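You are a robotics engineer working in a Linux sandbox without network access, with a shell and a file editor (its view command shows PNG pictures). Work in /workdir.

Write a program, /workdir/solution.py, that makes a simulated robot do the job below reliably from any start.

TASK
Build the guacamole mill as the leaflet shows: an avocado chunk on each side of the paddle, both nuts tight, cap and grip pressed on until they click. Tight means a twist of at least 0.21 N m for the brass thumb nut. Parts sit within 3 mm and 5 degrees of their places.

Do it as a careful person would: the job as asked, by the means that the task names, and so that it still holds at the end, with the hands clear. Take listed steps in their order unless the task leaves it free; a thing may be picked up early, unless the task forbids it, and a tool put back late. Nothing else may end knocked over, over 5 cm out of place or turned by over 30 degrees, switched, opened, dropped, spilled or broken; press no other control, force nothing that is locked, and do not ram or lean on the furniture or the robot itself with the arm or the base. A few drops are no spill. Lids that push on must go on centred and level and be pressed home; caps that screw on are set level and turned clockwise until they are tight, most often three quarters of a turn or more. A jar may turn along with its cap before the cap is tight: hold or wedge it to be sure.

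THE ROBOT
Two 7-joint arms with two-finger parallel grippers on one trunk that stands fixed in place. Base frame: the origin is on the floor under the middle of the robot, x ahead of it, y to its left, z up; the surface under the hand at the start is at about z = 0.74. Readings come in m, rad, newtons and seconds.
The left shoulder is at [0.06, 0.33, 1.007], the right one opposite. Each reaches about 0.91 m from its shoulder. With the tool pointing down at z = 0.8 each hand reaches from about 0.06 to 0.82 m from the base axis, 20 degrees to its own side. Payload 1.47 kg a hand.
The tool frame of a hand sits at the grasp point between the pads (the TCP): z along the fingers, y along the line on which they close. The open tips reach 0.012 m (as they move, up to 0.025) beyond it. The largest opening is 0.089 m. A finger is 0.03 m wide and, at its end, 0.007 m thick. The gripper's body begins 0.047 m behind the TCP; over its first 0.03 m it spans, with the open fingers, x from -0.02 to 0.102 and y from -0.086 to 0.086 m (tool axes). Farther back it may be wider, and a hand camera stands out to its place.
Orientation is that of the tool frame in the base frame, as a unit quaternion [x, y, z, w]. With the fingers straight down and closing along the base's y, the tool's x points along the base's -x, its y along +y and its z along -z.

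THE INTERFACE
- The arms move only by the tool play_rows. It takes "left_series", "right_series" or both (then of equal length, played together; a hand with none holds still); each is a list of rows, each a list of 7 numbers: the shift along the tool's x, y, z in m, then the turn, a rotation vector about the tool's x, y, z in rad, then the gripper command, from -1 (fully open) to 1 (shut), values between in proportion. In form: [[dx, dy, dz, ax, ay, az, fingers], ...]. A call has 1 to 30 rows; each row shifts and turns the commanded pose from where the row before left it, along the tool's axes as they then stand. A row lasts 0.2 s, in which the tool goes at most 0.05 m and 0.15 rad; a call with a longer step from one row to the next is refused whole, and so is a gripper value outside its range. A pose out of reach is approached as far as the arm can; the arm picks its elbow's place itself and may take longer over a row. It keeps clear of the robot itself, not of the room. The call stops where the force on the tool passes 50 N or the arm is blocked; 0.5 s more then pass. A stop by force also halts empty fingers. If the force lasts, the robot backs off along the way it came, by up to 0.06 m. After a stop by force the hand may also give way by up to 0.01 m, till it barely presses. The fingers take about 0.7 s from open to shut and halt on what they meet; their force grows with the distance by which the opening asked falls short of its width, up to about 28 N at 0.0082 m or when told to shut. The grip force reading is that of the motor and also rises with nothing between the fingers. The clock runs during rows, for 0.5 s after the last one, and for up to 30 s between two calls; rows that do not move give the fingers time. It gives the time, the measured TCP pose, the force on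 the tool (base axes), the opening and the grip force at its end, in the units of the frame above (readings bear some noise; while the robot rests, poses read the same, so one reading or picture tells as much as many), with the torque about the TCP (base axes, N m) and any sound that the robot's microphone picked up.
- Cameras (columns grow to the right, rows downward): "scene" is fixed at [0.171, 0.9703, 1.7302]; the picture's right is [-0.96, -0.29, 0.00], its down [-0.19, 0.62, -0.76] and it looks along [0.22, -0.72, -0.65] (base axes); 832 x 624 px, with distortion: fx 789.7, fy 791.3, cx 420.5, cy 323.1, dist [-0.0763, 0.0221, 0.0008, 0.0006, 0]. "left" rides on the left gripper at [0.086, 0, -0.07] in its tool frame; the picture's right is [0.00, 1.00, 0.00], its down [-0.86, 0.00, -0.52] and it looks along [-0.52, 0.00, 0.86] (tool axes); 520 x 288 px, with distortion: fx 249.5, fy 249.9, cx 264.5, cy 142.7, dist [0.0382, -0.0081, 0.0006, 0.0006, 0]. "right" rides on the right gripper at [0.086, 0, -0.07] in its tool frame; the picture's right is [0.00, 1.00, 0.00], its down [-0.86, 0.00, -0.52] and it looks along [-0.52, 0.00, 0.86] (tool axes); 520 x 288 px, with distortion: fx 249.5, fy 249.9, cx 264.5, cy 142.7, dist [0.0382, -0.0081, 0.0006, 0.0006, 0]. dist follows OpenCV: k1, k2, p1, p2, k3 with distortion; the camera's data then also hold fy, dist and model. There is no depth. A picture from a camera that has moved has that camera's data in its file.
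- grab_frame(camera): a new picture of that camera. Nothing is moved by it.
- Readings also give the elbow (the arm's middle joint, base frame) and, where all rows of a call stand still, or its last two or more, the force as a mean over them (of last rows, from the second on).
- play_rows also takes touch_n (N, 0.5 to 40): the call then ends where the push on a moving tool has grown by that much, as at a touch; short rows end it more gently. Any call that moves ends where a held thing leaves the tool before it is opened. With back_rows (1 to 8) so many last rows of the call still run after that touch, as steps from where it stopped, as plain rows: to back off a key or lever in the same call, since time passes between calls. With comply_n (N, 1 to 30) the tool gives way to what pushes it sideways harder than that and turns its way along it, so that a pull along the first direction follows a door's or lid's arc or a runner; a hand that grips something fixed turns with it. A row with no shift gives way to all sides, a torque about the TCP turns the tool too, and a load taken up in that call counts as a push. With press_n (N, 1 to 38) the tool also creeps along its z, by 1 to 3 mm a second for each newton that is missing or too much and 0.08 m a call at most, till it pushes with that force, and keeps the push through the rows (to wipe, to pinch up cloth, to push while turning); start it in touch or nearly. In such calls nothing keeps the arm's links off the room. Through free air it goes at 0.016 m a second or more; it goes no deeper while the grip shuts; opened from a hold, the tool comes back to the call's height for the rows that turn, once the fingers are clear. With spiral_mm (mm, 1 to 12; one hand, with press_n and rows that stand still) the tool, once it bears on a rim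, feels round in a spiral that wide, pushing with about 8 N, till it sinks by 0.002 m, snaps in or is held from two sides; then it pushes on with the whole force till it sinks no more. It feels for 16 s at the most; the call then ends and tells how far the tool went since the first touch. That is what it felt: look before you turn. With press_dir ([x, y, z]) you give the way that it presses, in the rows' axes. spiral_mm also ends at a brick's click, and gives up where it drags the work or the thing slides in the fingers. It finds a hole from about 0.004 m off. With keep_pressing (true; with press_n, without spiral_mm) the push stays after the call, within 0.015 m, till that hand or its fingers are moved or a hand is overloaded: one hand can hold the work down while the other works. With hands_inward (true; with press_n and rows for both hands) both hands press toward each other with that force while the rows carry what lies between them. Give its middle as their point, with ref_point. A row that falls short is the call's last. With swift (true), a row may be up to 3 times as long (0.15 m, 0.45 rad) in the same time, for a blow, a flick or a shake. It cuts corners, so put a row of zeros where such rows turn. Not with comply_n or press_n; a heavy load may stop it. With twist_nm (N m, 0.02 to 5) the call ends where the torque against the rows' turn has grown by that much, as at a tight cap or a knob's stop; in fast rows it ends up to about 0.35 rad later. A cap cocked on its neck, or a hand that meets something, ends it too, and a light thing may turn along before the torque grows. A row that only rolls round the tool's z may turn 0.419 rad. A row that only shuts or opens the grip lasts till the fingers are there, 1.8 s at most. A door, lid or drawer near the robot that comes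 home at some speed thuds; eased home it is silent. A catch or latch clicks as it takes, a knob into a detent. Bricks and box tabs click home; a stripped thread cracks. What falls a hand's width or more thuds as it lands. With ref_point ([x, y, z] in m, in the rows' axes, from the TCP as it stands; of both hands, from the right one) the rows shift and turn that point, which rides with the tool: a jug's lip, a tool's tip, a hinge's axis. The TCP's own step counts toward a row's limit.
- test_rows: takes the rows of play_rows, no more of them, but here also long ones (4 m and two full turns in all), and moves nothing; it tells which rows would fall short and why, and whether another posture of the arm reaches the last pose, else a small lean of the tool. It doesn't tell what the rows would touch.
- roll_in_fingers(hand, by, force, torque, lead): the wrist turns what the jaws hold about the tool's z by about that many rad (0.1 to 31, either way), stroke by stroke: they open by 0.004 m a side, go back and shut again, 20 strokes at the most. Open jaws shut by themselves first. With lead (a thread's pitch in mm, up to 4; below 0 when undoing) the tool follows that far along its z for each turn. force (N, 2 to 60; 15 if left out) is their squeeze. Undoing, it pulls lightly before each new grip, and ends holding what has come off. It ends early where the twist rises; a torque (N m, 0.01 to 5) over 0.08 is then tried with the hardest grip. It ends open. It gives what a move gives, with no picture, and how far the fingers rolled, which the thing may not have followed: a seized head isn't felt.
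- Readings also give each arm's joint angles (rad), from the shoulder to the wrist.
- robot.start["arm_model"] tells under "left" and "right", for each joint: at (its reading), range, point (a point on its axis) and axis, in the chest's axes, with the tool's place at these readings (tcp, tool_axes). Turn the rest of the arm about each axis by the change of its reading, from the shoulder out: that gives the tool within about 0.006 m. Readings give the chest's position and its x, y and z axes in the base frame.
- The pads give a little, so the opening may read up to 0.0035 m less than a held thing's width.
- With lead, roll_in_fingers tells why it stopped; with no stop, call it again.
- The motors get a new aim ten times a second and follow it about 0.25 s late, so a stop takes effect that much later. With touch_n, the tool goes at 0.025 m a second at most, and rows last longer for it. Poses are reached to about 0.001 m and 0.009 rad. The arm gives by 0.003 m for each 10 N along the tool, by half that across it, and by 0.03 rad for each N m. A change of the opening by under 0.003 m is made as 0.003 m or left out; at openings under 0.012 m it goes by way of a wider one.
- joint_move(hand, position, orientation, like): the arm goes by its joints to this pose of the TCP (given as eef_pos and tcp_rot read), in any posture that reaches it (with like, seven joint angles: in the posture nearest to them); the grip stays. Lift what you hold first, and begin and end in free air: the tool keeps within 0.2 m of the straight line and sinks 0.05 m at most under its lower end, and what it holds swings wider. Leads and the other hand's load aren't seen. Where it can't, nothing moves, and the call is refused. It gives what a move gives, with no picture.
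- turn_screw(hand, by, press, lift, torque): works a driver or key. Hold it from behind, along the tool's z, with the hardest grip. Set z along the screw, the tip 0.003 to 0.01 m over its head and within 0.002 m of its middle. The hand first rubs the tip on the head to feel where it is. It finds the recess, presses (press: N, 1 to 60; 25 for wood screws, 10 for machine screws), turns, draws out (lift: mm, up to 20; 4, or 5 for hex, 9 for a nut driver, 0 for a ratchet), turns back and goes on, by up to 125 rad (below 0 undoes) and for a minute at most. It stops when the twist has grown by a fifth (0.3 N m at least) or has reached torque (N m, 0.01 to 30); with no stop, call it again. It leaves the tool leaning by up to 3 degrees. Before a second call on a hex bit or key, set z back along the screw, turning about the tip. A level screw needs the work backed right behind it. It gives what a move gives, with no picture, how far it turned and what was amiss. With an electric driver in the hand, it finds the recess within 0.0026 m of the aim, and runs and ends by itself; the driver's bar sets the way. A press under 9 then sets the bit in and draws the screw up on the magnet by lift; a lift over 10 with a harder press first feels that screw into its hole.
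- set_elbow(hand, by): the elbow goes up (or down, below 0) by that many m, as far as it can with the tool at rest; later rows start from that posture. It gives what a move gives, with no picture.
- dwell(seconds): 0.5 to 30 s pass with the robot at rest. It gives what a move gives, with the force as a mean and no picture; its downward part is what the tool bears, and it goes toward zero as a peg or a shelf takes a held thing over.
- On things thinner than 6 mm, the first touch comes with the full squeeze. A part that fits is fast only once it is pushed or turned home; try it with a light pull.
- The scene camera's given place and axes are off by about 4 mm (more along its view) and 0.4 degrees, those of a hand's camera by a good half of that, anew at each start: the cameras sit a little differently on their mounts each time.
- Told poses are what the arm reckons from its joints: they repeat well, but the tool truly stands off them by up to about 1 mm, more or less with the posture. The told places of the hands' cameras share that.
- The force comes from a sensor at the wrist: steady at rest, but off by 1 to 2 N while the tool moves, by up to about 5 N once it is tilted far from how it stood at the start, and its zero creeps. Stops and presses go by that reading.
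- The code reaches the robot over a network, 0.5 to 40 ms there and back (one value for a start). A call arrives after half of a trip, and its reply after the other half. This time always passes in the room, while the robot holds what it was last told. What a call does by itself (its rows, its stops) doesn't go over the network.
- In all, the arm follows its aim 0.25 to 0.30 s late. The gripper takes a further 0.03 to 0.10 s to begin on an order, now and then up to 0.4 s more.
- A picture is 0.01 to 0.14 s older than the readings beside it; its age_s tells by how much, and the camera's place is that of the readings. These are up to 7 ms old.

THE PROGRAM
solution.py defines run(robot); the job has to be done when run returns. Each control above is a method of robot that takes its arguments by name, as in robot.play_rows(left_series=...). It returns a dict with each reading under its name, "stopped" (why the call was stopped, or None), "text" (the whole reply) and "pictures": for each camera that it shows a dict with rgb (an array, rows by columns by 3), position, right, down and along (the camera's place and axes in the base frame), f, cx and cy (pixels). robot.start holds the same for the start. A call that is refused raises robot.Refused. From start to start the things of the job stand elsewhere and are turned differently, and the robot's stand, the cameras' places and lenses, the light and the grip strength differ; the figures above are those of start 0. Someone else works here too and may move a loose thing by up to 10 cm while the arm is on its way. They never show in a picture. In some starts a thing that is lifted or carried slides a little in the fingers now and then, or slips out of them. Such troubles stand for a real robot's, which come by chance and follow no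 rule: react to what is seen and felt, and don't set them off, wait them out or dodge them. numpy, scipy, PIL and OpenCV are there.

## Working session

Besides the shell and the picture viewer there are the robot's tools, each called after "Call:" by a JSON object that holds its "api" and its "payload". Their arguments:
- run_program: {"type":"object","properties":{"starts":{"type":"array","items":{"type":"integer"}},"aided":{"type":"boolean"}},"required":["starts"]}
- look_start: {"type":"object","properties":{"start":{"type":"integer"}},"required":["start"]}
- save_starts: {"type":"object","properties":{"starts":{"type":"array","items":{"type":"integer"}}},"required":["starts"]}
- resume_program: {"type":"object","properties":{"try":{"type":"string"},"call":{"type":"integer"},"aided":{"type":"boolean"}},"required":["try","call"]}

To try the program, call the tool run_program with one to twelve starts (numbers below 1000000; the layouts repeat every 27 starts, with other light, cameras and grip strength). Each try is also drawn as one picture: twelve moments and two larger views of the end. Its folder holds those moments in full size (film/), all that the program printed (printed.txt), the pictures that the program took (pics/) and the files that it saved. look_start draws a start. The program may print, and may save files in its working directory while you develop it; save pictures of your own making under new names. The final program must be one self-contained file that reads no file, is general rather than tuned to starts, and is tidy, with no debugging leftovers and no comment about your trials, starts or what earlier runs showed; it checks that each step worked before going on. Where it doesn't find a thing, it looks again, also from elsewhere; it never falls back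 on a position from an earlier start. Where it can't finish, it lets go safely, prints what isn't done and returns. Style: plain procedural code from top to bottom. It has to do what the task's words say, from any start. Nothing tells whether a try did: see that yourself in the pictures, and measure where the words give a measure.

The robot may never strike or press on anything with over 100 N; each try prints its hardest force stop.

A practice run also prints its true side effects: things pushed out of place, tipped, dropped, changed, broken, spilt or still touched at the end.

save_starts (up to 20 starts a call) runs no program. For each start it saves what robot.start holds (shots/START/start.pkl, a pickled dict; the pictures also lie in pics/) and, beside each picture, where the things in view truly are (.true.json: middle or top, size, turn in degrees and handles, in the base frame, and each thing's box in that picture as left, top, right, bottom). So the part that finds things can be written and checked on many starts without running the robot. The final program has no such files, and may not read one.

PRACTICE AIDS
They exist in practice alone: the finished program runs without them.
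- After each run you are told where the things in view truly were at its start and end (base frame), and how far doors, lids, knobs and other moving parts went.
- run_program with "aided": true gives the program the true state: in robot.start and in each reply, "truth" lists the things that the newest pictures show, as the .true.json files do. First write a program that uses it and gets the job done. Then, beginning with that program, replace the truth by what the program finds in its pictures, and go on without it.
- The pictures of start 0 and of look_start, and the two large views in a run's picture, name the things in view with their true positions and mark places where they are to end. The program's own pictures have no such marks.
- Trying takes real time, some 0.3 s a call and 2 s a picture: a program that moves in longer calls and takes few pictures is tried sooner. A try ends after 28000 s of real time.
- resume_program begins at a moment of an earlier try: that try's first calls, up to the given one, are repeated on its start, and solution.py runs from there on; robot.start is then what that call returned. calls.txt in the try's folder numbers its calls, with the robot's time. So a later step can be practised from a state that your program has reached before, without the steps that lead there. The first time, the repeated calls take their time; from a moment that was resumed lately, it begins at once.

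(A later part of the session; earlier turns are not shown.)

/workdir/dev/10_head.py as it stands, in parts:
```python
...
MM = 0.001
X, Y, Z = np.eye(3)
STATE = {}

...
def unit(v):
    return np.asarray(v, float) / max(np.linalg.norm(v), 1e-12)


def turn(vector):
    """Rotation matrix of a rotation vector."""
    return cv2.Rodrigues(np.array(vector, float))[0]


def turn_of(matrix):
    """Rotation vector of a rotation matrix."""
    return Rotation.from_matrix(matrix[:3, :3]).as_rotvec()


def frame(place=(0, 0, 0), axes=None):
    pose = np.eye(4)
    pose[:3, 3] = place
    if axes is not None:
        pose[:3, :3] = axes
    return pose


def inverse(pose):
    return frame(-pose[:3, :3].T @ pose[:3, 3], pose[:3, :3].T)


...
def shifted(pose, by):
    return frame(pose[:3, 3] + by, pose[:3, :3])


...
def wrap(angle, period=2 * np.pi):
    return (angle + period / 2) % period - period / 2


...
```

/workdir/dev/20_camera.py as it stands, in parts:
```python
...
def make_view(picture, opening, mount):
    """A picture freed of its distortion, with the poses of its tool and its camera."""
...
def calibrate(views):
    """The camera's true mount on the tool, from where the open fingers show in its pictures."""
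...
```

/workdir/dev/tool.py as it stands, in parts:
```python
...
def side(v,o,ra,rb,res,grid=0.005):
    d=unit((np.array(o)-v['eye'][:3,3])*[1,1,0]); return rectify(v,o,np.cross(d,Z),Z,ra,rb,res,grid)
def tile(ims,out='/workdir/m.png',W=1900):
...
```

View /workdir/m.png

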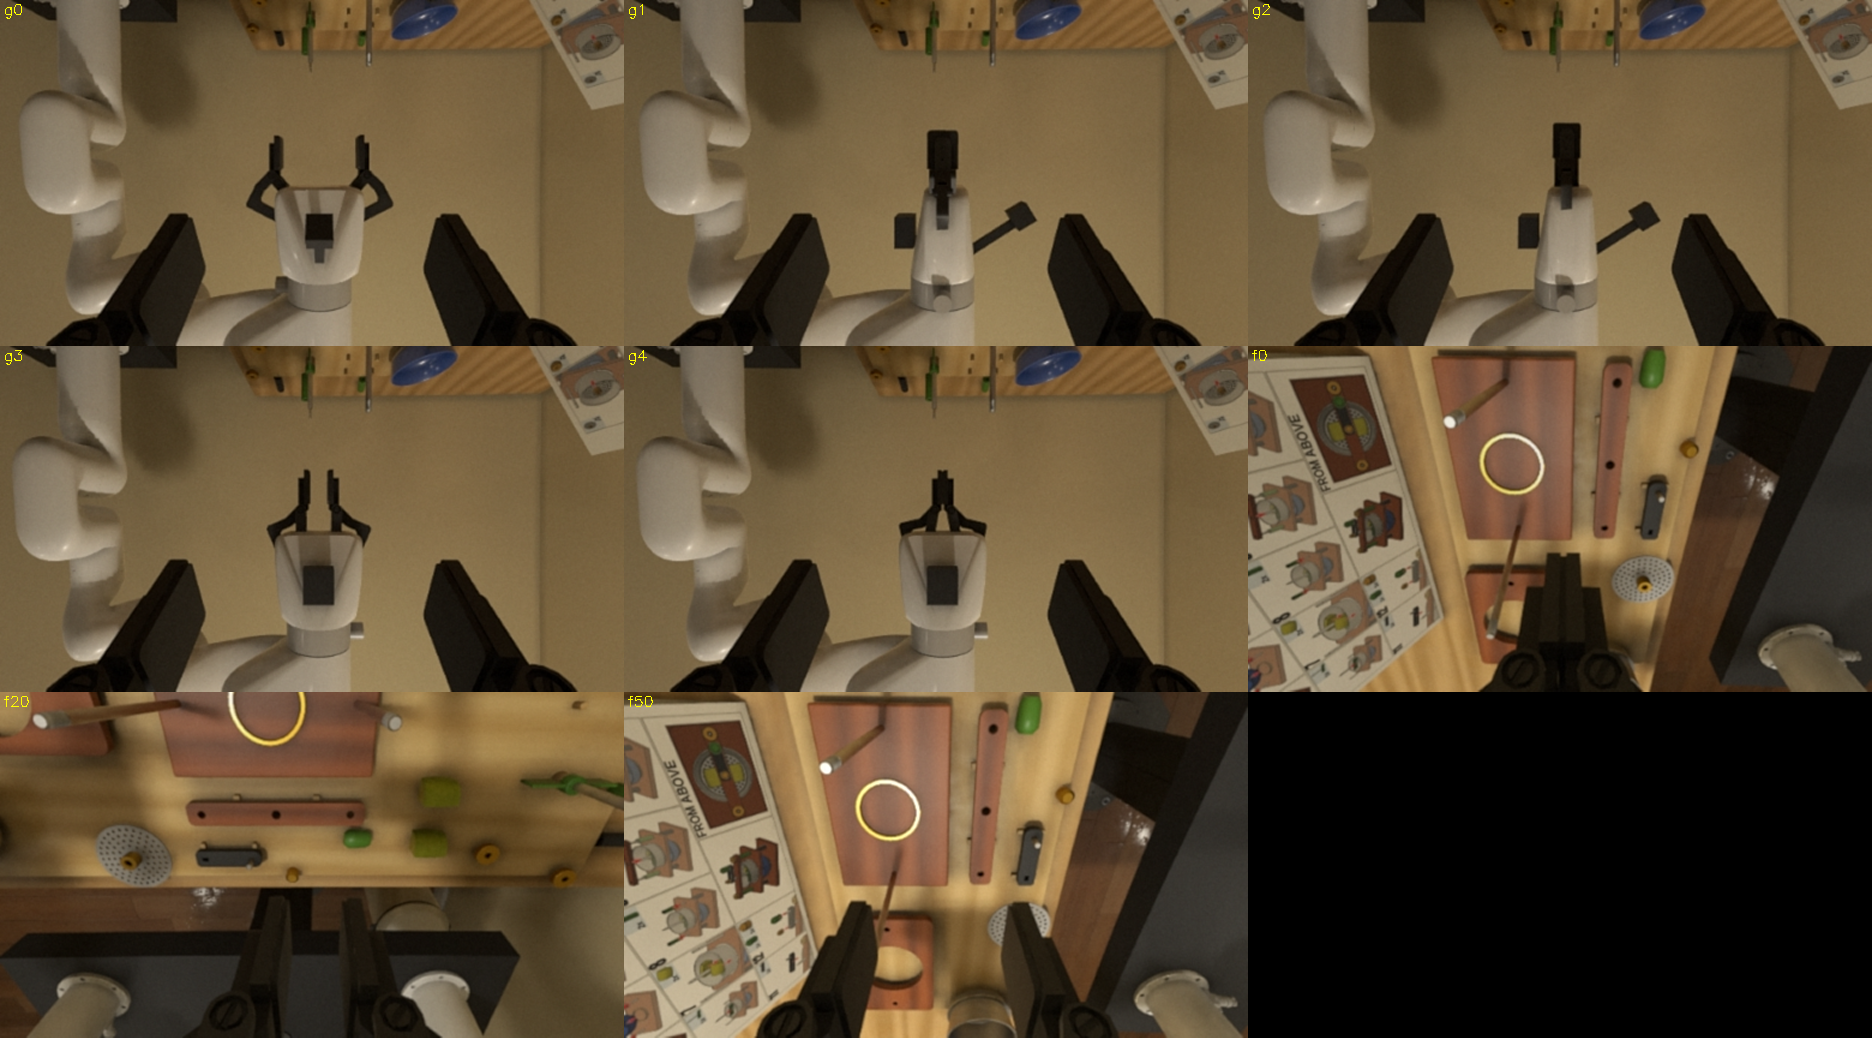

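```bash
cd /workdir; grep -v "^right to\|^left to" runs/007_start3/printed.txt | cut -c1-260 | sed -n 1,60p; tail -n 15 runs/008_start0/printed.txt | cut -c1-200
```

```text
jmove (array([ 0.0832, -0.3967,  0.    ,  2.1066, -0.    ,  1.4316, -1.4875]), np.float64(4.388255545235808e-05)) [0.08, -0.394, 0.003, 2.105, 0.0, 1.433, -1.487] [0.4204, -0.3, 1.0799] 4.9 None
time: 4.9
left_eef_pos: [0.3496, 0.4193, 1.0507]
left_tcp_rot: [-0.501, 0.866, 0.003, 0.0]
left_ft_force: [-0.1, 0.0, 0.1]
left_ft_torque: [0.01, -0.01, 0.0]
left_width: 0.0888
left_gripper_force: 0.1
left_joint angles: [0.11, -0.639, -0.297, 2.337, -0.183, 1.426, -2.196]
left_elbow: [-0.072, 0.3602, 1.272]
right_eef_pos: [0.4204, -0.3, 1.0799]
right_tcp_rot: [0.708, 0.707, -0.001, -0.001]
right_ft_force: [-0.1, -0.3, 0.1]
right_ft_torque: [0.04, -0.01, 0.0]
right_width: 0.0888
right_gripper_force: 0.1
right_joint angles: [0.08, -0.394, 0.003, 2.105, 0.0, 1.433, -1.487]
right_elbow: [-0.0039, -0.3349, 1.298]
chest position: [-0.0001, 0.0001, 1.0069]
chest axes: [[1.0, 0.0, 0.0], [0.0, 1.0, 0.0], [0.0, 0.0, 1.0]]
[0.103, -0.84, 0.014, 2.478, 0.009, 1.496, -1.457] [-0.122, -0.348, 1.242]
[0.213, -0.562, 0.424, 2.264, 0.222, 1.401, -1.03] [-0.0569, -0.3329, 1.2801]
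[0.031, 0.246, 0.475, 1.52, -0.11, 1.408, -0.012] [0.176, -0.3021, 1.28]
[-0.353, 0.086, 0.117, 1.705, -0.009, 1.351, -0.23] [0.1341, -0.3509, 1.295]
[-0.471, -0.635, 0.038, 2.508, 0.028, 1.264, -0.447] [-0.0561, -0.2689, 1.2739]
[-0.834, -0.675, 0.332, 2.499, 0.211, 1.293, 0.934] [-0.0237, -0.2119, 1.267]
[-0.796, -0.794, 1.337, 1.922, 0.773, 1.485, 1.937] [-0.0442, -0.1512, 1.221]
[-0.503, -0.337, 0.492, 2.096, 0.159, 1.353, -0.592] [0.0249, -0.283, 1.299]
[-0.318, -0.426, 0.314, 2.107, 0.133, 1.438, -1.621] [-0.0069, -0.2908, 1.2952]
real 48.12479281425476
[0, 0, 0, 0, 0, 0, -1] 1 [0.4201, -0.2999, 1.0802] [0.707, 0.708, 0.002, 0.0] [0.4, -0.2, -0.1] 29.0
[0, 0, 0, 0, 0, 0, -1] 3 [0.4201, -0.2999, 1.0802] [0.707, 0.708, 0.002, 0.0] [0.2, 0.0, 0.2] 30.2
[0.0005, 0, 0, 0, 0, 0, -1] 1 [0.4201, -0.2999, 1.0802] [0.707, 0.708, 0.002, 0.0] [0.1, -0.3, 0.0] 30.9
[0.0005, 0, 0, 0, 0, 0, -1] 1 [0.4201, -0.2999, 1.0802] [0.707, 0.708, 0.002, 0.0] [0.2, -0.1, 0.2] 31.7
[-0.001, 0, 0, 0, 0, 0, -1] 1 [0.4201, -0.2999, 1.0802] [0.707, 0.708, 0.002, 0.0] [0.2, 0.0, 0.3] 32.4
[0, 0.0003, 0, 0, 0, 0, -1] 1 [0.4201, -0.2999, 1.0802] [0.707, 0.708, 0.002, 0.0] [0.1, -0.2, -0.2] 33.2
[0, 0.0003, 0, 0, 0, 0, -1] 1 [0.4201, -0.2999, 1.0802] [0.707, 0.708, 0.002, 0.0] [0.3, -0.4, 0.1] 33.9
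[0, 0, 0.0003, 0, 0, 0, -1] 1 [0.4201, -0.2999, 1.0802] [0.707, 0.708, 0.002, 0.0] [0.0, -0.1, 0.2] 34.7
[0, 0, 0.0003, 0, 0, 0, -1] 1 [0.4203, -0.3, 1.0792] [0.707, 0.708, 0.002, 0.0] [-0.2, -0.2, -0.1] 35.4
[0, 0, 0, 0.004, 0, 0, -1] 1 [0.4203, -0.3, 1.0793] [0.707, 0.708, 0.002, 0.0] [0.0, -0.1, 0.2] 36.2
[0, 0, 0, 0.004, 0, 0, -1] 1 [0.4204, -0.3001, 1.0792] [0.706, 0.708, 0.001, -0.004] [-0.1, 0.1, -0.1] 37.0
[0, 0, 0, 0, 0, 0.004, -1] 1 [0.4204, -0.3, 1.0793] [0.707, 0.708, 0.001, -0.003] [0.2, 0.1, 0.0] 37.7
real 66.22581386566162
{'stopped': None, 'text': 'every row is in reach', 'every row is in reach': '', 'truth': [{'name': 'mill base', 'centre': [0.565, -0.05, 0.852], 'size': [0.23, 0.15, 0.199], 'yaw': -90.0, 'tilt': 0, 'foot_top_z': [0.752, 0.951]}, {'name': 'little blue bowl', '
{'stopped': None, 'text': 'every row is in reach', 'every row is in reach': '', 'truth': [{'name': 'mill base', 'centre': [0.565, -0.05, 0.852], 'size': [0.23, 0.15, 0.199], 'yaw': -90.0, 'tilt': 0, 'foot_top_z': [0.752, 0.951]}, {'name': 'little blue bowl', '
real 66.71270942687988
jmove (array([-0.0533, -0.1136,  0.    ,  2.0129,  1.0403,  1.4475,  1.261 ]), np.float64(7.930871727240748e-05)) [-0.047, -0.112, -0.005, 2.011, 1.04, 1.45, 1.26] [0.4998, 0.1495, 1.1203] 44.1 None
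grip 0.02 0.0196 0.1 48.2
grip 0.0 0.0 21.3 52.2
grip 0.05 0.0504 0.1 53.4
real 103.71291971206665
jmove (array([ 0.4289, -0.4324,  0.    ,  2.5087, -0.3905,  0.5994,  0.7009]), np.float64(5.601219505530018e-05)) [0.433, -0.433, -0.003, 2.506, -0.389, 0.606, 0.7] [0.4752, -0.1722, 1.0157] 10.3 None
jmove (array([-0.0455, -0.1326,  0.    ,  1.9476,  0.0002,  1.3262, -0.3946]), np.float64(0.00011723537519621305)) [-0.021, -0.134, -0.023, 1.95, -0.005, 1.325, -0.386] [0.5001, -0.3499, 1.0501] 12.3 
[0.03, 0, 0] [0.1 0.  0. ] [-0.1129 -0.0199  0.1687]
[0, 0.03, 0] [ 0.  -0.9  0. ] [-0.0929 -0.1327 -0.077 ]
[0, 0, -0.03] [ 0.6 -0.1  1.1] [ 0.0199 -0.1128  0.0359]
[0.002, 0, 0] [ 0.  -0.6 -0.2] [0.     0.     0.0359]
[0, 0.0015, 0] [-0.4  0.2  0. ] [ 0.0199 -0.1128  0.0359]
[0, 0, -0.003] [-0.4 -0.  -0.5] [0.     0.     0.0359]
[0.0005, 0, -0.003] [-0.2 -0.   0.4] [0.     0.     0.0359]
[0, 0.0005, -0.003] [-0.1 -0.4  0.2] [0.     0.     0.0359]
[-0.1, 0.02, 0.04] [-0.3  0.6 -0.5] [-0.0929 -0.1327  0.0359]
[0, 0, -0.002] [0.3 0.4 0.2] [0.     0.     0.0359]
[0.1, 0, 0] [ 0.7 -0.1 -0.1] [0.     0.     0.0359]
[0, 0, 0.002] [ 0.4 -0.1 -0.2] [ 0.0199 -0.1128  0.0359]
real 35.57066321372986
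```

```bash
cd /workdir; cat > dev/30_arms.py <<'E'


# ---------------------------------------------------------------- the arms

def command(name, **arguments):
    """Calls one of the robot's controls and keeps its readings."""
    reply = getattr(STATE['robot'], name)(**arguments)
    STATE['readings'].update(reply)
    return reply


def reading(hand, name):
    return np.array(STATE['readings'][f'{hand}_{name}'], float)


def tool_pose(hand):
    return frame(reading(hand, 'eef_pos'), Rotation.from_quat(reading(hand, 'tcp_rot')).as_matrix())


def pointing_down(heading, pitch=0.0):
    """Tool axes with the camera toward a heading; a pitch tips the fingers to the camera's side."""
    return turn(Z * heading) @ np.diag([1.0, -1, -1]) @ turn(Y * pitch)


def arm_frames(hand, angles):
    """For rows of joint angles: the tool's poses, and each joint's point and axis."""
    model = {key: np.array(value, float) for key, value in STATE['robot'].start['arm_model'][hand].items()}
    axes = np.tile(np.eye(3), (len(angles), 1, 1))
    shift = np.tile(np.array(STATE['robot'].start['chest position'], float), (len(angles), 1))
    points, directions = [], []
    for point, axis, change in zip(model['point'], model['axis'], (angles - model['at']).T):
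        points.append(axes @ point + shift)
        directions.append(axes @ axis)
        axes = axes @ Rotation.from_rotvec(np.outer(change, unit(axis))).as_matrix()
        shift = points[-1] - axes @ point
    poses = np.tile(np.eye(4), (len(angles), 1, 1))
    poses[:, :3, :3], poses[:, :3, 3] = axes @ model['tool_axes'].T, axes @ model['tcp'] + shift
    return poses, np.stack(points, 1), np.stack(directions, 1)


def postures(hand, goals, near=None):
    """Joint angles, with the elbow up, for many tool poses, and which of them the arm takes with ease."""
    goals = np.array(goals)
    angles = np.zeros((len(goals), 7)) + ([0, 0, 0, 2, 0, 1.2, 0] if near is None else near)
    for count in range(40):
        poses, points, axes = arm_frames(hand, angles)
        twist = Rotation.from_matrix(goals[:, :3, :3] @ poses[:, :3, :3].transpose(0, 2, 1)).as_rotvec()
        miss = np.hstack([goals[:, :3, 3] - poses[:, :3, 3], 0.3 * twist])
        effect = np.concatenate([np.cross(axes, poses[:, None, :3, 3] - points), 0.3 * axes], 2)
        effect[:, 2] = 0
        if count < 6 and near is None:
            effect[:, 4] = 0
        pull = np.linalg.solve(effect.transpose(0, 2, 1) @ effect + 2e-4 * np.eye(6), miss[..., None])
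        step = (effect @ pull)[..., 0]
        angles += step / np.maximum(1, np.abs(step / [0.4, 0.4, 1, 0.4, 0.3, 0.4, 1.5]).max(1))[:, None]
        if np.abs(step).max() < 1e-3:
            break
    angles[:, 6] = wrap(angles[:, 6])
    low, high = np.array([-2.0, -1.8, -3, 0.12, -2.0, -0.5, -2.85]), np.array([2.0, 1.8, 3, 3.05, 2.0, 2.9, 2.85])
    ease = np.linalg.svd(effect, compute_uv=False)[:, 5]
    good = (np.linalg.norm(miss, axis=1) < MM) & (angles > low).all(1) & (angles < high).all(1) & (ease > 0.035)
    return angles, good


def rows_between(start, end, fingers, stride):
    way, spin = end[:3, 3] - start[:3, 3], turn_of(inverse(start) @ end)
    count = int(max(1, np.ceil(np.linalg.norm(way) / stride), np.ceil(np.linalg.norm(spin) / 0.1)))
    return [[*(way / count @ start[:3, :3] @ turn(spin * row / count)).tolist(), *(spin / count).tolist(), fingers]
            for row in range(count)]


def play(hand, rows, **options):
    """Plays rows; returns why they were stopped, or None."""
    for first in range(0, len(rows), 30):
        stopped = command('play_rows', **{f'{hand}_series': rows[first:first + 30]}, **options)['stopped']
        if stopped:
            return stopped
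    return None


def move(hand, *goals, stride=0.025, **options):
    """Takes the tool in straight lines through some poses; returns why it was stopped, or None."""
    path = [STATE['aim'][hand], *goals]
    stopped = play(hand, [row for start, end in zip(path, goals)
                          for row in rows_between(start, end, STATE['fingers'][hand], stride)], **options)
    astray = np.linalg.norm(tool_pose(hand)[:3, 3] - goals[-1][:3, 3]) > 2 * MM
    STATE['aim'][hand] = tool_pose(hand) if stopped or astray else goals[-1]
    return stopped


def set_opening(hand, opening):
    STATE['fingers'][hand] = float(np.clip(1 - 2 * opening / FULL_OPENING, -1, 1))
    play(hand, [[0, 0, 0, 0, 0, 0, STATE['fingers'][hand]]])


def swing_to(hand, goal, angles):
    """Takes the tool to a pose by the arm's joints."""
    stopped = command('joint_move', hand=hand, position=goal[:3, 3].tolist(), like=angles.tolist(),
                      orientation=Rotation.from_matrix(goal[:3, :3]).as_quat().tolist())['stopped']
    STATE['aim'][hand] = tool_pose(hand)
    return stopped


def look(hand):
    picture = command('grab_frame', camera=hand)['pictures'][hand]
    return make_view(picture, float(reading(hand, 'width')), STATE['mount'][hand])


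def get_ready(robot):
    STATE.update(robot=robot, readings=dict(robot.start), aim={}, fingers={}, mount={})
    for hand in HANDS:
        STATE['aim'][hand], STATE['fingers'][hand] = tool_pose(hand), -1.0
        STATE['mount'][hand] = calibrate([make_view(robot.start['pictures'][hand], FULL_OPENING, CAMERA_MOUNT)])
E
python3 - <<'E'
import re
s=open('/workdir/dev/10_head.py').read()
s=s.replace("STATE = {}","HANDS = ('right', 'left')\nSTATE = {}")
open('/workdir/dev/10_head.py','w').write(s)
E
cat > dev/dbg.py <<'E'


import pickle as _pk, time as _tm
np.set_printoptions(precision=4, suppress=True, linewidth=170)
_command = command
_LOG = {'n': 0}
def log(*a):
    with open('log.txt', 'a') as f: print('%6.1f' % STATE['readings']['time'], *a, file=f)
def command(name, **k):
    _LOG['n'] += 1
    r = _command(name, **k)
    h = k.get('hand') or k.get('camera') or ('left' if 'left_series' in k else 'right')
    if name == 'grab_frame':
        _pk.dump({'pic': r['pictures'][h], 'hand': h, 'width': r.get(h + '_width'), 'mount': STATE['mount'].get(h), 'truth': r.get('truth'), 'tag': _LOG.get('tag'), 'parts': STATE.get('parts'), 'held': STATE.get('held')}, open('v%03d.pkl' % _LOG['n'], 'wb'))
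        log('#%d' % _LOG['n'], 'look', h, _LOG.get('tag'))
    elif name != 'test_rows':
        o = {a: b for a, b in k.items() if not a.endswith('series') and a not in ('hand', 'position', 'orientation', 'like')}
        extra = {a: b for a, b in r.items() if not a.startswith(('left_', 'right_', 'chest')) and a not in ('time', 'text', 'stopped', 'pictures', 'truth')}
        log('#%d' % _LOG['n'], name, h[0], o or '', np.array(r[h + '_eef_pos']), 'F', r[h + '_ft_force'], 'T', r[h + '_ft_torque'], 'w', r[h + '_width'], r[h + '_gripper_force'], r['stopped'] or '', extra or '')
    return r
E
cat > dev/e2.py <<'E'


def aim_camera(h, target, dist, heading, dip):
    """camera looks at target from the side 'heading' (deg), dip below the horizontal (deg); camera on the low side"""
    R = pointing_down(np.radians(heading), np.radians(dip - 90) + CAMERA_DIP)
    cam = R @ CAMERA_MOUNT[:3, 2]
    return frame(np.array(target) - cam * dist - R @ CAMERA_MOUNT[:3, 3], R)
def goto(h, g, up=0.12):
    hi = shifted(g, Z * max(0, min(up, 1.08 - g[2, 3])))
    q, ok = postures(h, [hi, g])
    log('goto', g[:3, 3], q[0], ok)
    if not ok.all(): return False
    cur = STATE['aim'][h]
    if cur[2, 3] < 0.98: move(h, shifted(cur, Z * min(0.15, 1.0 - cur[2, 3])), stride=0.045)
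    try: swing_to(h, hi, q[0])
    except Exception as e: log('refused', e); return False
    return not move(h, g, stride=0.04)
def run(robot):
    get_ready(robot)
    T = {t['name']: t for t in robot.start['truth']}
    bx, by, _ = T['mill base']['centre']
    log(bx, by)
    b = np.array([bx, by, 0])
    goto('left', frame([0.3, 0.42, 1.1], pointing_down(0.3)))
    h = 'right'
    if bx < 0.6:
        for hd in (-90, 0, 90):
            for z in (0.83, 0.93):
                _LOG['tag'] = 'bridge %d %.2f' % (hd, z)
                g = frame(b + [-0.17, 0.0, z], pointing_down(np.radians(hd)))
                if (goto(h, g) if z < 0.9 else not move(h, g)): look(h)
        for hd in (-100, 0, 100):
            _LOG['tag'] = 'rod %d' % hd
            if goto(h, frame(b + [0, -0.092, 1.01], pointing_down(np.radians(hd)))): look(h)
        h = 'left'
        goto('right', frame([0.3, -0.33, 1.1], pointing_down(0)))
        for hd in (-90, 0, 90):
            for z in (0.83, 0.93):
                _LOG['tag'] = 'bridge %d %.2f' % (hd, z)
                g = frame(b + [-0.17, 0.0, z], pointing_down(np.radians(hd)))
                if (goto(h, g) if z < 0.9 else not move(h, g)): look(h)
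    else:
        for h, name, tgt, dist, hd in [('right', 'paddle', [-0.085, -0.345, 0.82], 0.2, 125), ('right', 'chunks', [-0.13, -0.2, 0.77], 0.19, 200), ('right', 'crank', [-0.185, 0.04, 0.775], 0.17, 215), ('right', 'grip', [-0.19, -0.08, 0.775], 0.16, 215),
                                  ('left', 'hopper', [-0.16, 0.38, 0.79], 0.24, 130), ('left', 'sieve', [-0.17, 0.2, 0.77], 0.19, 150), ('left', 'crank', [-0.185, 0.07, 0.775], 0.16, 160)]:
            _LOG['tag'] = name
            if name == 'hopper': goto('right', frame([0.3, -0.33, 1.1], pointing_down(0)))
            for dh in (0, 15, -15, 30, -30, 45, -45):
                g = aim_camera(h, b + tgt, dist, hd + dh, 14)
                if postures(h, [g, shifted(g, Z * 0.12)])[1].all():
                    if goto(h, g): look(h)
                    break
            else: log('no posture', name)
E
cat > dev/build.sh <<'E'
#!/bin/bash
# usage: build.sh [extra files...]
cd /workdir; cat dev/[1-7][0-9]_*.py "$@" > solution.py; python3 -m py_compile solution.py && wc -l solution.py
E
chmod +x dev/build.sh; dev/build.sh dev/dbg.py dev/e2.py
cat >> dev/tool.py <<'E'
class Fake:
    class Refused(Exception): pass
    def __init__(s,n): s.start=pickle.load(open(f'/workdir/shots/{n}/start.pkl','rb'))
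def load(path):
    d=pickle.load(open(path,'rb')); v=make_view(d['pic'],d['width'],d['mount']); v['rec']=d; v['name']=path; return v
def views(run): return [load(f) for f in sorted(glob.glob(f'/workdir/runs/{run}/v*.pkl'))]
def show(v,scale=1,text=None):
    im=cv2.resize((255*(v['image'].clip(0,255)/255)**0.8).astype(np.uint8)[:,:,::-1],None,fx=scale,fy=scale,interpolation=cv2.INTER_CUBIC).copy()
    cv2.putText(im,text or (os.path.basename(v['name'])[:4]+' '+str(v['rec']['tag'])),(3,14),0,0.5,(0,255,255),1); return im
E
cat > /tmp/a.py <<'E'
exec(open('/workdir/dev/tool.py').read())
exec(open('/workdir/dev/e2.py').read())
import time
get_ready(Fake(18))
b=np.array([0.655,-0.1,0])
for h, name, tgt, dist, hd in [('right', 'paddle', [-0.085, -0.345, 0.82], 0.2, 125), ('right', 'chunks', [-0.13, -0.2, 0.77], 0.19, 200), ('right', 'crank', [-0.185, 0.04, 0.775], 0.17, 215), ('right', 'grip', [-0.19, -0.08, 0.775], 0.16, 215),
                                  ('left', 'hopper', [-0.16, 0.38, 0.79], 0.24, 130), ('left', 'sieve', [-0.17, 0.2, 0.77], 0.19, 150), ('left', 'crank', [-0.185, 0.07, 0.775], 0.16, 160)]:
    gs=[aim_camera(h,b+tgt,dist,hd+d,14) for d in (0,15,-15,30,-30,45,-45)]
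    t=time.time();q,ok=postures(h,gs); print(name,ok,q[0],gs[0][:3,3],gs[0][:3,2],time.time()-t)
E
python3 /tmp/a.py
```

```text
401 solution.py
paddle [ True False  True False  True False  True] [ 0.1103 -0.0027  0.      2.4657 -1.2856  0.7009 -1.0236] [ 0.522  -0.3764  0.8794] [ 0.4046 -0.5778 -0.7088] 0.0052564144134521484
chunks [False False False False False  True False] [-0.3992  0.1757  0.      2.9137 -0.7862 -0.7453 -3.0891] [ 0.4554 -0.3253  0.827 ] [ 0.6628  0.2413 -0.7088] 0.004677534103393555
crank [False False False False False False False] [ 0.541   0.1916  0.      2.8799 -0.0754 -0.713  -3.1341] [ 0.4253 -0.0913  0.8272] [ 0.5778  0.4046 -0.7088] 0.004580259323120117
grip [False False False False False  True False] [-0.0401  0.165   0.      2.9629 -0.6595 -0.772  -3.1296] [ 0.4282 -0.2058  0.8248] [ 0.5778  0.4046 -0.7088] 0.00479435920715332
hopper [ True False  True False  True False  True] [-0.4705 -0.2122  0.      2.7408  1.1866  0.8346  0.8578] [0.4162 0.3739 0.8591] [ 0.4534 -0.5403 -0.7088] 0.004872798919677734
sieve [False False False False False False False] [ 0.4487  0.1513  0.      2.967  -0.0765 -0.7598 -3.1393] [0.4209 0.137  0.827 ] [ 0.6109 -0.3527 -0.7088] 0.0047032833099365234
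crank [False False False False False  True False] [ 1.0996  0.3895  0.      2.4822  1.0013 -0.6082  2.8173] [ 0.4278 -0.0146  0.8248] [ 0.6628 -0.2413 -0.7088] 0.004964590072631836
```

```bash
cd /workdir; python3 - <<'E'
s=open('dev/e2.py').read()
a=s.index("        for h, name, tgt, dist, hd in"); b=s.index("            _LOG['tag'] = name")
s=s[:a]+"""        for h, name, tgt, dist, hd in [('right', 'paddle', [-0.085, -0.345, 0.82], 0.2, 125), ('right', 'chunks', [-0.13, -0.2, 0.77], 0.19, 130), ('right', 'crank', [-0.185, 0.07, 0.775], 0.16, 260), ('right', 'grip', [-0.19, -0.08, 0.775], 0.16, 260),
                                  ('right', 'sieve', [-0.15, 0.2, 0.77], 0.19, 270), ('right', 'bowl', [0.025, -0.22, 0.78], 0.22, 140), ('left', 'hopper', [-0.133, 0.37, 0.79], 0.24, 130), ('left', 'crank', [-0.185, 0.07, 0.775], 0.16, 120)]:
"""+s[b:]
open('dev/e2.py','w').write(s)
E
dev/build.sh dev/dbg.py dev/e2.py
```

```text
401 solution.py
```

Call:
{"api": "run_program", "payload": {"starts": [18,1,12,9], "aided": true}}

```text
start 18: the program ran to its end; ended at 41 s after 29 calls; force stops 1, the hardest at 50 N; side effects: mill base is still touched; picture: runs/009_start18/film.png
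truly, at the start (base frame, m): mill base middle [0.655, -0.1, 0.852], turned -90.0 degrees; little blue bowl middle [0.682, -0.32, 0.78], turned -90.0 degrees; long spacer middle [0.806, -0.417, 0.749], turned 90.0 degrees; short spacer middle [0.595, -0.565, 0.749], turned -175.0 degrees; long spacer middle [0.804, -0.449, 0.749], turned -96.0 degrees; short spacer middle [0.74, -0.529, 0.782], turned -84.0 degrees; hopper deck middle [0.674, 0.19, 0.767], turned -90.0 degrees; steel hopper middle [0.522, 0.269, 0.785], turned 3.0 degrees; sieve disc middle [0.504, 0.104, 0.761], turned -90.0 degrees; mashing paddle middle [0.573, -0.446, 0.816], turned -90.0 degrees; peeled avocado chunk middle [0.563, -0.301, 0.766], turned -90.0 degrees; peeled avocado chunk middle [0.493, -0.301, 0.766], turned -90.0 degrees; bearing bridge middle [0.535, -0.101, 0.768], turned -90.0 degrees; black crank middle [0.47, -0.032, 0.777], turned -90.0 degrees; brass thumb nut middle [0.498, -0.42, 0.759], turned 90.0 degrees; brass thumb nut middle [0.482, -0.51, 0.759], turned 149.0 degrees
truly, at the end (base frame, m): mill base middle [0.656, -0.1, 0.852], turned -90.0 degrees; little blue bowl middle [0.682, -0.32, 0.78], turned -90.0 degrees; long spacer middle [0.806, -0.417, 0.749], turned 90.0 degrees; short spacer middle [0.595, -0.565, 0.749], turned -175.0 degrees; long spacer middle [0.804, -0.449, 0.749], turned -96.0 degrees; short spacer middle [0.74, -0.529, 0.782], turned -84.0 degrees; hopper deck middle [0.674, 0.19, 0.767], turned -90.0 degrees; steel hopper middle [0.522, 0.269, 0.785], turned 3.0 degrees; sieve disc middle [0.504, 0.104, 0.761], turned -90.0 degrees; mashing paddle middle [0.573, -0.446, 0.816], turned -90.0 degrees; peeled avocado chunk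 middle [0.563, -0.301, 0.766], turned -90.0 degrees; peeled avocado chunk middle [0.493, -0.301, 0.766], turned -90.0 degrees; bearing bridge middle [0.535, -0.101, 0.768], turned -90.0 degrees; black crank middle [0.47, -0.032, 0.777], turned -90.0 degrees; brass thumb nut middle [0.498, -0.42, 0.759], turned 90.0 degrees; brass thumb nut middle [0.482, -0.51, 0.759], turned 149.0 degrees

start 1: the program ran to its end; ended at 13 s after 13 calls; force stops 0; side effects: none; picture: runs/009_start1/film.png
truly, at the start (base frame, m): mill base middle [0.564, -0.042, 0.852], turned -91.0 degrees; little blue bowl middle [0.586, -0.262, 0.78], turned -91.0 degrees; long spacer middle [0.652, -0.375, 0.789], turned 166.0 degrees; short spacer middle [0.38, -0.291, 0.782], turned -165.0 degrees; long spacer middle [0.439, -0.461, 0.789], turned -133.0 degrees; short spacer middle [0.481, -0.309, 0.782], turned -48.0 degrees; hopper deck middle [0.587, 0.248, 0.767], turned -91.0 degrees; steel hopper middle [0.418, 0.31, 0.785], turned -91.0 degrees; sieve disc middle [0.416, 0.165, 0.761], turned -91.0 degrees; mashing paddle middle [0.474, -0.386, 0.816], turned -91.0 degrees; peeled avocado chunk middle [0.468, -0.241, 0.766], turned -91.0 degrees; peeled avocado chunk middle [0.398, -0.24, 0.766], turned -91.0 degrees; bearing bridge middle [0.444, -0.04, 0.768], turned -91.0 degrees; black crank middle [0.38, 0.029, 0.777], turned -91.0 degrees; brass thumb nut middle [0.326, -0.333, 0.752], turned 25.0 degrees; brass thumb nut middle [0.558, -0.404, 0.759], turned -177.0 degrees
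truly, at the end (base frame, m): mill base middle [0.564, -0.042, 0.852], turned -91.0 degrees; little blue bowl middle [0.586, -0.262, 0.78], turned -91.0 degrees; long spacer middle [0.652, -0.375, 0.789], turned 166.0 degrees; short spacer middle [0.38, -0.291, 0.782], turned -165.0 degrees; long spacer middle [0.439, -0.461, 0.789], turned -133.0 degrees; short spacer middle [0.481, -0.309, 0.782], turned -48.0 degrees; hopper deck middle [0.587, 0.248, 0.767], turned -91.0 degrees; steel hopper middle [0.418, 0.31, 0.785], turned -91.0 degrees; sieve disc middle [0.416, 0.165, 0.761], turned -91.0 degrees; mashing paddle middle [0.474, -0.386, 0.816], turned -91.0 degrees; peeled avocado chunk middle [0.468, -0.241, 0.766], turned -91.0 degrees; peeled avocado chunk middle [0.398, -0.24, 0.766], turned -91.0 degrees; bearing bridge middle [0.444, -0.04, 0.768], turned -91.0 degrees; black crank middle [0.38, 0.029, 0.777], turned -91.0 degrees; brass thumb nut middle [0.326, -0.333, 0.752], turned 25.0 degrees; brass thumb nut middle [0.558, -0.404, 0.759], turned -177.0 degrees

start 12: the program ran to its end; ended at 16 s after 12 calls; force stops 0; side effects: none; picture: runs/009_start12/film.png
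truly, at the start (base frame, m): mill base middle [0.565, -0.098, 0.852], turned -90.0 degrees; little blue bowl middle [0.59, -0.318, 0.78], turned -90.0 degrees; long spacer middle [0.659, -0.427, 0.789], turned 165.0 degrees; short spacer middle [0.711, -0.508, 0.749], turned 88.0 degrees; long spacer middle [0.452, -0.517, 0.789], turned 103.0 degrees; hopper deck middle [0.584, 0.192, 0.767], turned -90.0 degrees; steel hopper middle [0.376, 0.338, 0.782], turned -164.0 degrees; sieve disc middle [0.415, 0.107, 0.761], turned -90.0 degrees; mashing paddle middle [0.48, -0.443, 0.816], turned -90.0 degrees; peeled avocado chunk middle [0.472, -0.298, 0.766], turned -90.0 degrees; peeled avocado chunk middle [0.402, -0.298, 0.766], turned -90.0 degrees; bearing bridge middle [0.445, -0.098, 0.768], turned -90.0 degrees; black crank middle [0.38, -0.029, 0.777], turned -90.0 degrees; brass thumb nut middle [0.608, -0.455, 0.759], turned -3.0 degrees; brass thumb nut middle [0.398, -0.515, 0.759], turned 103.0 degrees; brass shaft cap middle [0.507, 0.043, 0.761], turned -82.0 degrees
truly, at the end (base frame, m): mill base middle [0.565, -0.098, 0.852], turned -90.0 degrees; little blue bowl middle [0.59, -0.318, 0.78], turned -90.0 degrees; long spacer middle [0.659, -0.427, 0.789], turned 165.0 degrees; short spacer middle [0.711, -0.508, 0.749], turned 88.0 degrees; hopper deck middle [0.584, 0.192, 0.767], turned -90.0 degrees; steel hopper middle [0.376, 0.338, 0.782], turned -164.0 degrees; sieve disc middle [0.415, 0.107, 0.761], turned -90.0 degrees; peeled avocado chunk middle [0.472, -0.298, 0.766], turned -90.0 degrees; peeled avocado chunk middle [0.402, -0.298, 0.766], turned -90.0 degrees; bearing bridge middle [0.445, -0.098, 0.768], turned -90.0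 degrees; black crank middle [0.38, -0.029, 0.777], turned -90.0 degrees; brass shaft cap middle [0.507, 0.043, 0.761], turned -82.0 degrees; green crank grip middle [0.39, -0.238, 0.765], turned -115.0 degrees; long bamboo board middle [0.505, -0.098, 0.754], turned -90.0 degrees; mill leaflet middle [0.804, -0.05, 0.873], turned -86.0 degrees

start 9: the program ran to its end; ended at 9 s after 12 calls; force stops 0; side effects: none; picture: runs/009_start9/film.png
truly, at the start (base frame, m): mill base middle [0.563, -0.063, 0.852], turned -90.0 degrees; little blue bowl middle [0.589, -0.283, 0.78], turned -90.0 degrees; long spacer middle [0.694, -0.34, 0.777], turned 161.0 degrees; short spacer middle [0.454, -0.489, 0.782], turned 40.0 degrees; long spacer middle [0.655, -0.434, 0.789], turned 71.0 degrees; short spacer middle [0.543, -0.377, 0.782], turned 153.0 degrees; hopper deck middle [0.582, 0.227, 0.767], turned -90.0 degrees; steel hopper middle [0.381, 0.355, 0.785], turned 147.0 degrees; sieve disc middle [0.391, 0.146, 0.761], turned 12.0 degrees; mashing paddle middle [0.48, -0.409, 0.816], turned -90.0 degrees; peeled avocado chunk middle [0.471, -0.264, 0.766], turned -90.0 degrees; peeled avocado chunk middle [0.401, -0.264, 0.766], turned -90.0 degrees; bearing bridge middle [0.443, -0.064, 0.768], turned -90.0 degrees; black crank middle [0.378, 0.005, 0.777], turned -90.0 degrees; brass thumb nut middle [0.343, -0.455, 0.759], turned -94.0 degrees; brass thumb nut middle [0.356, -0.334, 0.759], turned 148.0 degrees
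truly, at the end (base frame, m): mill base middle [0.563, -0.063, 0.852], turned -90.0 degrees; little blue bowl middle [0.589, -0.283, 0.78], turned -90.0 degrees; long spacer middle [0.694, -0.34, 0.777], turned 161.0 degrees; hopper deck middle [0.582, 0.227, 0.767], turned -90.0 degrees; steel hopper middle [0.381, 0.355, 0.785], turned 147.0 degrees; sieve disc middle [0.391, 0.146, 0.761], turned 12.0 degrees; mashing paddle middle [0.48, -0.409, 0.816], turned -90.0 degrees; peeled avocado chunk middle [0.471, -0.264, 0.766], turned -90.0 degrees; peeled avocado chunk middle [0.401, -0.264, 0.766], turned -90.0 degrees; bearing bridge middle [0.443, -0.064, 0.768], turned -90.0 degrees; black crank middle [0.378, 0.005, 0.777], turned -90.0 degrees; brass thumb nut middle [0.343, -0.455, 0.759], turned -94.0 degrees; brass thumb nut middle [0.356, -0.334, 0.759], turned 148.0 degrees; brass shaft cap middle [0.34, -0.074, 0.761], turned -75.0 degrees; green crank grip middle [0.342, -0.214, 0.764], turned -12.0 degrees; long bamboo board middle [0.503, -0.064, 0.754], turned -90.0 degrees
```

```bash
cd /workdir; cut -c1-230 runs/009_start18/log.txt | head -50;  cut -c1-200 runs/009_start9/log.txt; cat runs/009_start18/printed.txt | tail -5
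```

```text
   0.0 0.655 -0.1
   0.0 goto [0.3  0.42 1.1 ] [-0.3592 -0.7427  0.      2.2815  0.      1.6027 -0.0591] [False False]
   0.0 goto [ 0.522  -0.3764  0.8794] [ 0.1502 -0.2465  0.      2.3925 -0.9795  0.865  -1.4134] [ True  True]
   2.1 #1 joint_move r  [ 0.5222 -0.3761  0.9996] F [-0.1, 1.3, 0.4] T [-0.09, 0.08, -0.09] w 0.0888 0.0  
   3.4 #2 play_rows r  [ 0.5218 -0.3764  0.8794] F [-0.1, 1.7, 0.8] T [-0.1, 0.09, -0.1] w 0.0888 0.0  {"right joints allow a turn about the tool's z of": [4.014, -1.92]}
   3.4 #3 look right paddle
   3.4 goto [ 0.4937 -0.2329  0.827 ] [ 0.5694  0.01    0.      2.2201 -0.8472  1.2023 -0.997 ] [ True  True]
   4.6 #4 play_rows r  [ 0.5215 -0.3768  1.0003] F [-0.2, 1.3, 0.5] T [-0.08, 0.05, -0.07] w 0.0888 0.1  {"right joints allow a turn about the tool's z of": [4.538, -1.571]}
   5.8 #5 joint_move r  [ 0.494  -0.2328  0.9469] F [-0.1, 1.9, 0.3] T [-0.13, 0.07, -0.09] w 0.0888 0.0  
   7.0 #6 play_rows r  [ 0.4932 -0.2323  0.8268] F [0.3, 1.5, 0.6] T [-0.09, 0.11, -0.11] w 0.0888 0.1  {"right joints allow a turn about the tool's z of": [3.84, -2.269]}
   7.0 #7 look right chunks
   7.0 goto [ 0.4739 -0.0747  0.8248] [0.2673 0.017  0.     2.2402 0.9772 0.9921 1.141 ] [ True  True]
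   8.4 #8 play_rows r  [ 0.4928 -0.2336  0.977 ] F [-0.5, 1.5, 0.1] T [-0.11, 0.02, -0.04] w 0.0888 0.1  {"right joints allow a turn about the tool's z of": [4.014, -1.92]}
  11.6 #9 joint_move r  [ 0.4741 -0.0753  0.9447] F [1.1, -0.5, 0.3] T [0.02, 0.07, 0.15] w 0.0888 0.0  
  12.7 #10 play_rows r  [ 0.4731 -0.0737  0.8243] F [1.0, 0.1, -0.3] T [0.01, 0.07, 0.14] w 0.0888 0.1  {"right joints allow a turn about the tool's z of": [2.094, -3.84]}
  12.7 #11 look right crank
  12.7 goto [ 0.4572 -0.2242  0.8248] [-0.0951 -0.1974  0.      2.463   0.9445  1.0508  1.0809] [ True  True]
  14.1 #12 play_rows r  [ 0.4736 -0.0747  0.975 ] F [0.8, -0.3, 0.2] T [0.01, 0.04, 0.12] w 0.0888 0.0  {"right joints allow a turn about the tool's z of": [1.745, -4.189]}
  16.0 #13 joint_move r  [ 0.4572 -0.2239  0.9452] F [2.1, 0.3, 0.6] T [-0.09, 0.2, 0.26] w 0.0888 0.1  
  18.2 #14 play_rows r  [ 0.4581 -0.2251  0.8248] F [1.7, 0.4, 0.6] T [-0.1, 0.16, 0.2] w 0.0888 0.1  {"right joints allow a turn about the tool's z of": [2.269, -3.665]}
  18.2 #15 look right grip
  18.2 goto [0.5242 0.0285 0.827 ] [0.4111 0.3397 0.     1.8188 0.9195 1.0698 1.2177] [ True  True]
  19.7 #16 play_rows r  [ 0.4572 -0.2253  0.975 ] F [1.8, 0.2, 0.2] T [-0.06, 0.16, 0.21] w 0.0888 0.1  {"right joints allow a turn about the tool's z of": [1.92, -4.189]}
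  21.1 #17 joint_move r  [0.5243 0.0286 0.9467] F [1.2, -0.1, 0.4] T [-0.02, 0.07, 0.16] w 0.0888 0.0  
  22.4 #18 play_rows r  [0.5232 0.0287 0.8272] F [0.8, -0.3, 0.2] T [0.01, 0.04, 0.12] w 0.0888 0.0  {"right joints allow a turn about the tool's z of": [2.094, -5.236]}
  22.4 #19 look right sieve
  22.4 goto [ 0.6208 -0.2355  0.8443] [ 0.416   0.2417  0.      1.9095 -0.9283  1.0439 -1.2507] [ True  True]
  23.8 #20 play_rows r  [0.5246 0.0276 0.9773] F [1.1, -0.5, -0.4] T [0.08, 0.09, 0.14] w 0.0888 0.1  {"right joints allow a turn about the tool's z of": [1.745, -4.363]}
  27.4 #21 joint_move r  [ 0.6214 -0.2362  0.9642] F [-0.2, 1.6, 0.5] T [-0.1, 0.07, -0.09] w 0.0888 0.0  
  28.5 #22 play_rows r  [ 0.6342 -0.2413  0.9432] F [-1.5, 1.4, 4.0] T [0.06, -0.06, -0.07] w 0.0893 0.5 stopped in row 3 (right hand): the force on the tool passed its limit at 50 N (the readings are from after the stop); the com
  28.5 goto [ 0.3  -0.33  1.1 ] [-0.0001 -0.7985  0.      2.3099  0.      1.6303 -0.    ] [False False]
  28.5 goto [0.4432 0.3639 0.8591] [-0.4487 -0.4419  0.      2.5988  0.9446  1.0036  1.277 ] [ True  True]
  33.6 #23 joint_move l  [0.4434 0.3643 0.9795] F [1.1, -0.5, 0.2] T [0.04, 0.25, -0.1] w 0.0888 0.0  {'stops so far': '1, the hardest at 50 N'}
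  35.0 #24 play_rows l  [0.4428 0.3634 0.8579] F [1.2, -0.7, 0.3] T [0.07, 0.27, -0.1] w 0.0888 0.0  {"left joints allow a turn about the tool's z of": [3.84, -2.094], 'stops so far': '1, the hardest at 50 N'}
  35.0 #25 look left hopper
  35.0 goto [0.4816 0.0134 0.8248] [0.3685 0.1743 0.     2.0432 0.9323 1.062  1.1401] [ True  True]
  36.4 #26 play_rows l  [0.4422 0.3637 0.9999] F [1.3, -0.7, 0.2] T [0.05, 0.26, -0.1] w 0.0888 0.1  {"left joints allow a turn about the tool's z of": [5.934, -1.745], 'stops so far': '1, the hardest at 50 N'}
  38.8 #27 joint_move l  [0.4821 0.0143 0.9447] F [-0.4, -1.0, 0.9] T [0.2, -0.02, -0.02] w 0.0888 0.0  {'stops so far': '1, the hardest at 50 N'}
  40.8 #28 play_rows l  [0.4804 0.0121 0.8264] F [-0.2, -0.9, 0.9] T [0.18, 0.0, -0.03] w 0.0888 0.0  {"left joints allow a turn about the tool's z of": [4.014, -2.094], 'stops so far': '1, the hardest at 50 N'}
  40.8 #29 look left crank
   0.0 0.563 -0.063
   0.0 goto [0.3  0.42 1.1 ] [-0.3576 -0.7427  0.      2.281   0.      1.6031 -0.0576] [False False]
   0.0 goto [ 0.393 -0.063  0.83 ] [ 0.6757 -0.1228  0.      2.2266  0.      1.0378  2.2466] [False False]
   3.8 #1 play_rows r  [ 0.393  -0.0632  0.9301] F [-0.2, -0.1, -0.2] T [0.03, -0.02, 0.0] w 0.0887 0.0  {"right joints allow a turn about the tool's z of": [6.109, 0.0], 'head pan, tilt': [0.003, 0.9
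   3.8 #2 look right bridge -90 0.93
   3.8 goto [ 0.393 -0.063  0.83 ] [ 0.6756 -0.1228  0.      2.2266  0.      1.0378  0.6756] [False False]
   4.6 #3 play_rows r  [ 0.3927 -0.0633  0.9301] F [-0.3, 0.2, 0.1] T [-0.02, -0.04, 0.0] w 0.0887 0.0  {'right hand out of reach, approached as far as the arm can': 'row 1 (row 1: joint 7 at its end 
   4.6 #4 look right bridge 0 0.93
   4.6 goto [ 0.393 -0.063  0.83 ] [ 0.6756 -0.1226  0.      2.2264  0.      1.0378 -0.8951] [False False]
   5.3 #5 play_rows r  [ 0.3928 -0.0634  0.9301] F [-0.3, 0.2, 0.2] T [-0.03, -0.03, 0.0] w 0.0887 0.0  {'right hand out of reach, approached as far as the arm can': 'row 1 (row 1: joint 7 at its end 
   5.3 #6 look right bridge 90 0.93
   5.3 goto [ 0.563 -0.155  1.01 ] [0.3346 0.1933 0.     1.4788 0.     1.4695 2.08  ] [False False]
   5.3 goto [ 0.563 -0.155  1.01 ] [0.3345 0.1934 0.     1.4787 0.     1.4696 0.3346] [False False]
   5.3 goto [ 0.563 -0.155  1.01 ] [ 0.3346  0.1936  0.      1.4784  0.      1.4696 -1.4107] [False False]
   5.3 goto [ 0.3  -0.33  1.1 ] [-0.0007 -0.7989  0.      2.3096  0.      1.6309 -0.0007] [False False]
   5.3 goto [ 0.393 -0.063  0.83 ] [ 0.8684  0.1654  0.      1.8885  0.      1.0877 -0.7024] [False False]
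   7.5 #7 play_rows l  [0.4277 0.0186 0.9959] F [-4.7, 11.7, 6.3] T [-1.21, 0.02, -1.05] w 0.0887 0.1  {'left hand out of reach, approached as far as the arm can': 'row 8 (row 8: the arm would meet th
   7.5 #8 look left bridge -90 0.93
   7.5 goto [ 0.393 -0.063  0.83 ] [0.8682 0.1657 0.     1.8881 0.     1.0877 0.8682] [False False]
   8.2 #9 play_rows l  [0.4276 0.0188 0.9958] F [-3.6, 11.6, 6.1] T [-1.22, 0.14, -0.99] w 0.0887 0.1  {'left hand out of reach, approached as far as the arm can': 'row 1 (row 1: the arm would meet th
   8.2 #10 look left bridge 0 0.93
   8.2 goto [ 0.393 -0.063  0.83 ] [0.868  0.1653 0.     1.8885 0.     1.0877 2.4388] [False False]
   9.2 #11 play_rows l  [0.426  0.0128 0.9905] F [-0.9, 8.2, 4.4] T [-0.76, 0.15, -0.53] w 0.0887 0.1  {'left hand out of reach, approached as far as the arm can': 'row 2 (row 2: the arm would meet th
   9.2 #12 look left bridge 90 0.93
```

```bash
cd /workdir; sed -i 's/if np.abs(step).max() < 1e-3:/if count > 6 and np.abs(step).max() < 1e-3:/' dev/30_arms.py; dev/build.sh dev/dbg.py dev/e2.py; cat > /tmp/a.py <<'E'
exec(open('/workdir/dev/tool.py').read())
V={v['name'][-7:-4]:v for v in views('009_start18')}
b=np.array([0.655,-0.1,0])
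tile([show(v,1.2) for v in V.values()])
get_ready(Fake(9)); q,ok=postures('right',[frame([x,-0.2,0.9],pointing_down(0)) for x in np.arange(0.15,0.8,0.05)]); print(ok)
E
python3 /tmp/a.py
```

```text
401 solution.py
[False  True  True  True  True  True  True  True  True  True  True  True False]
```

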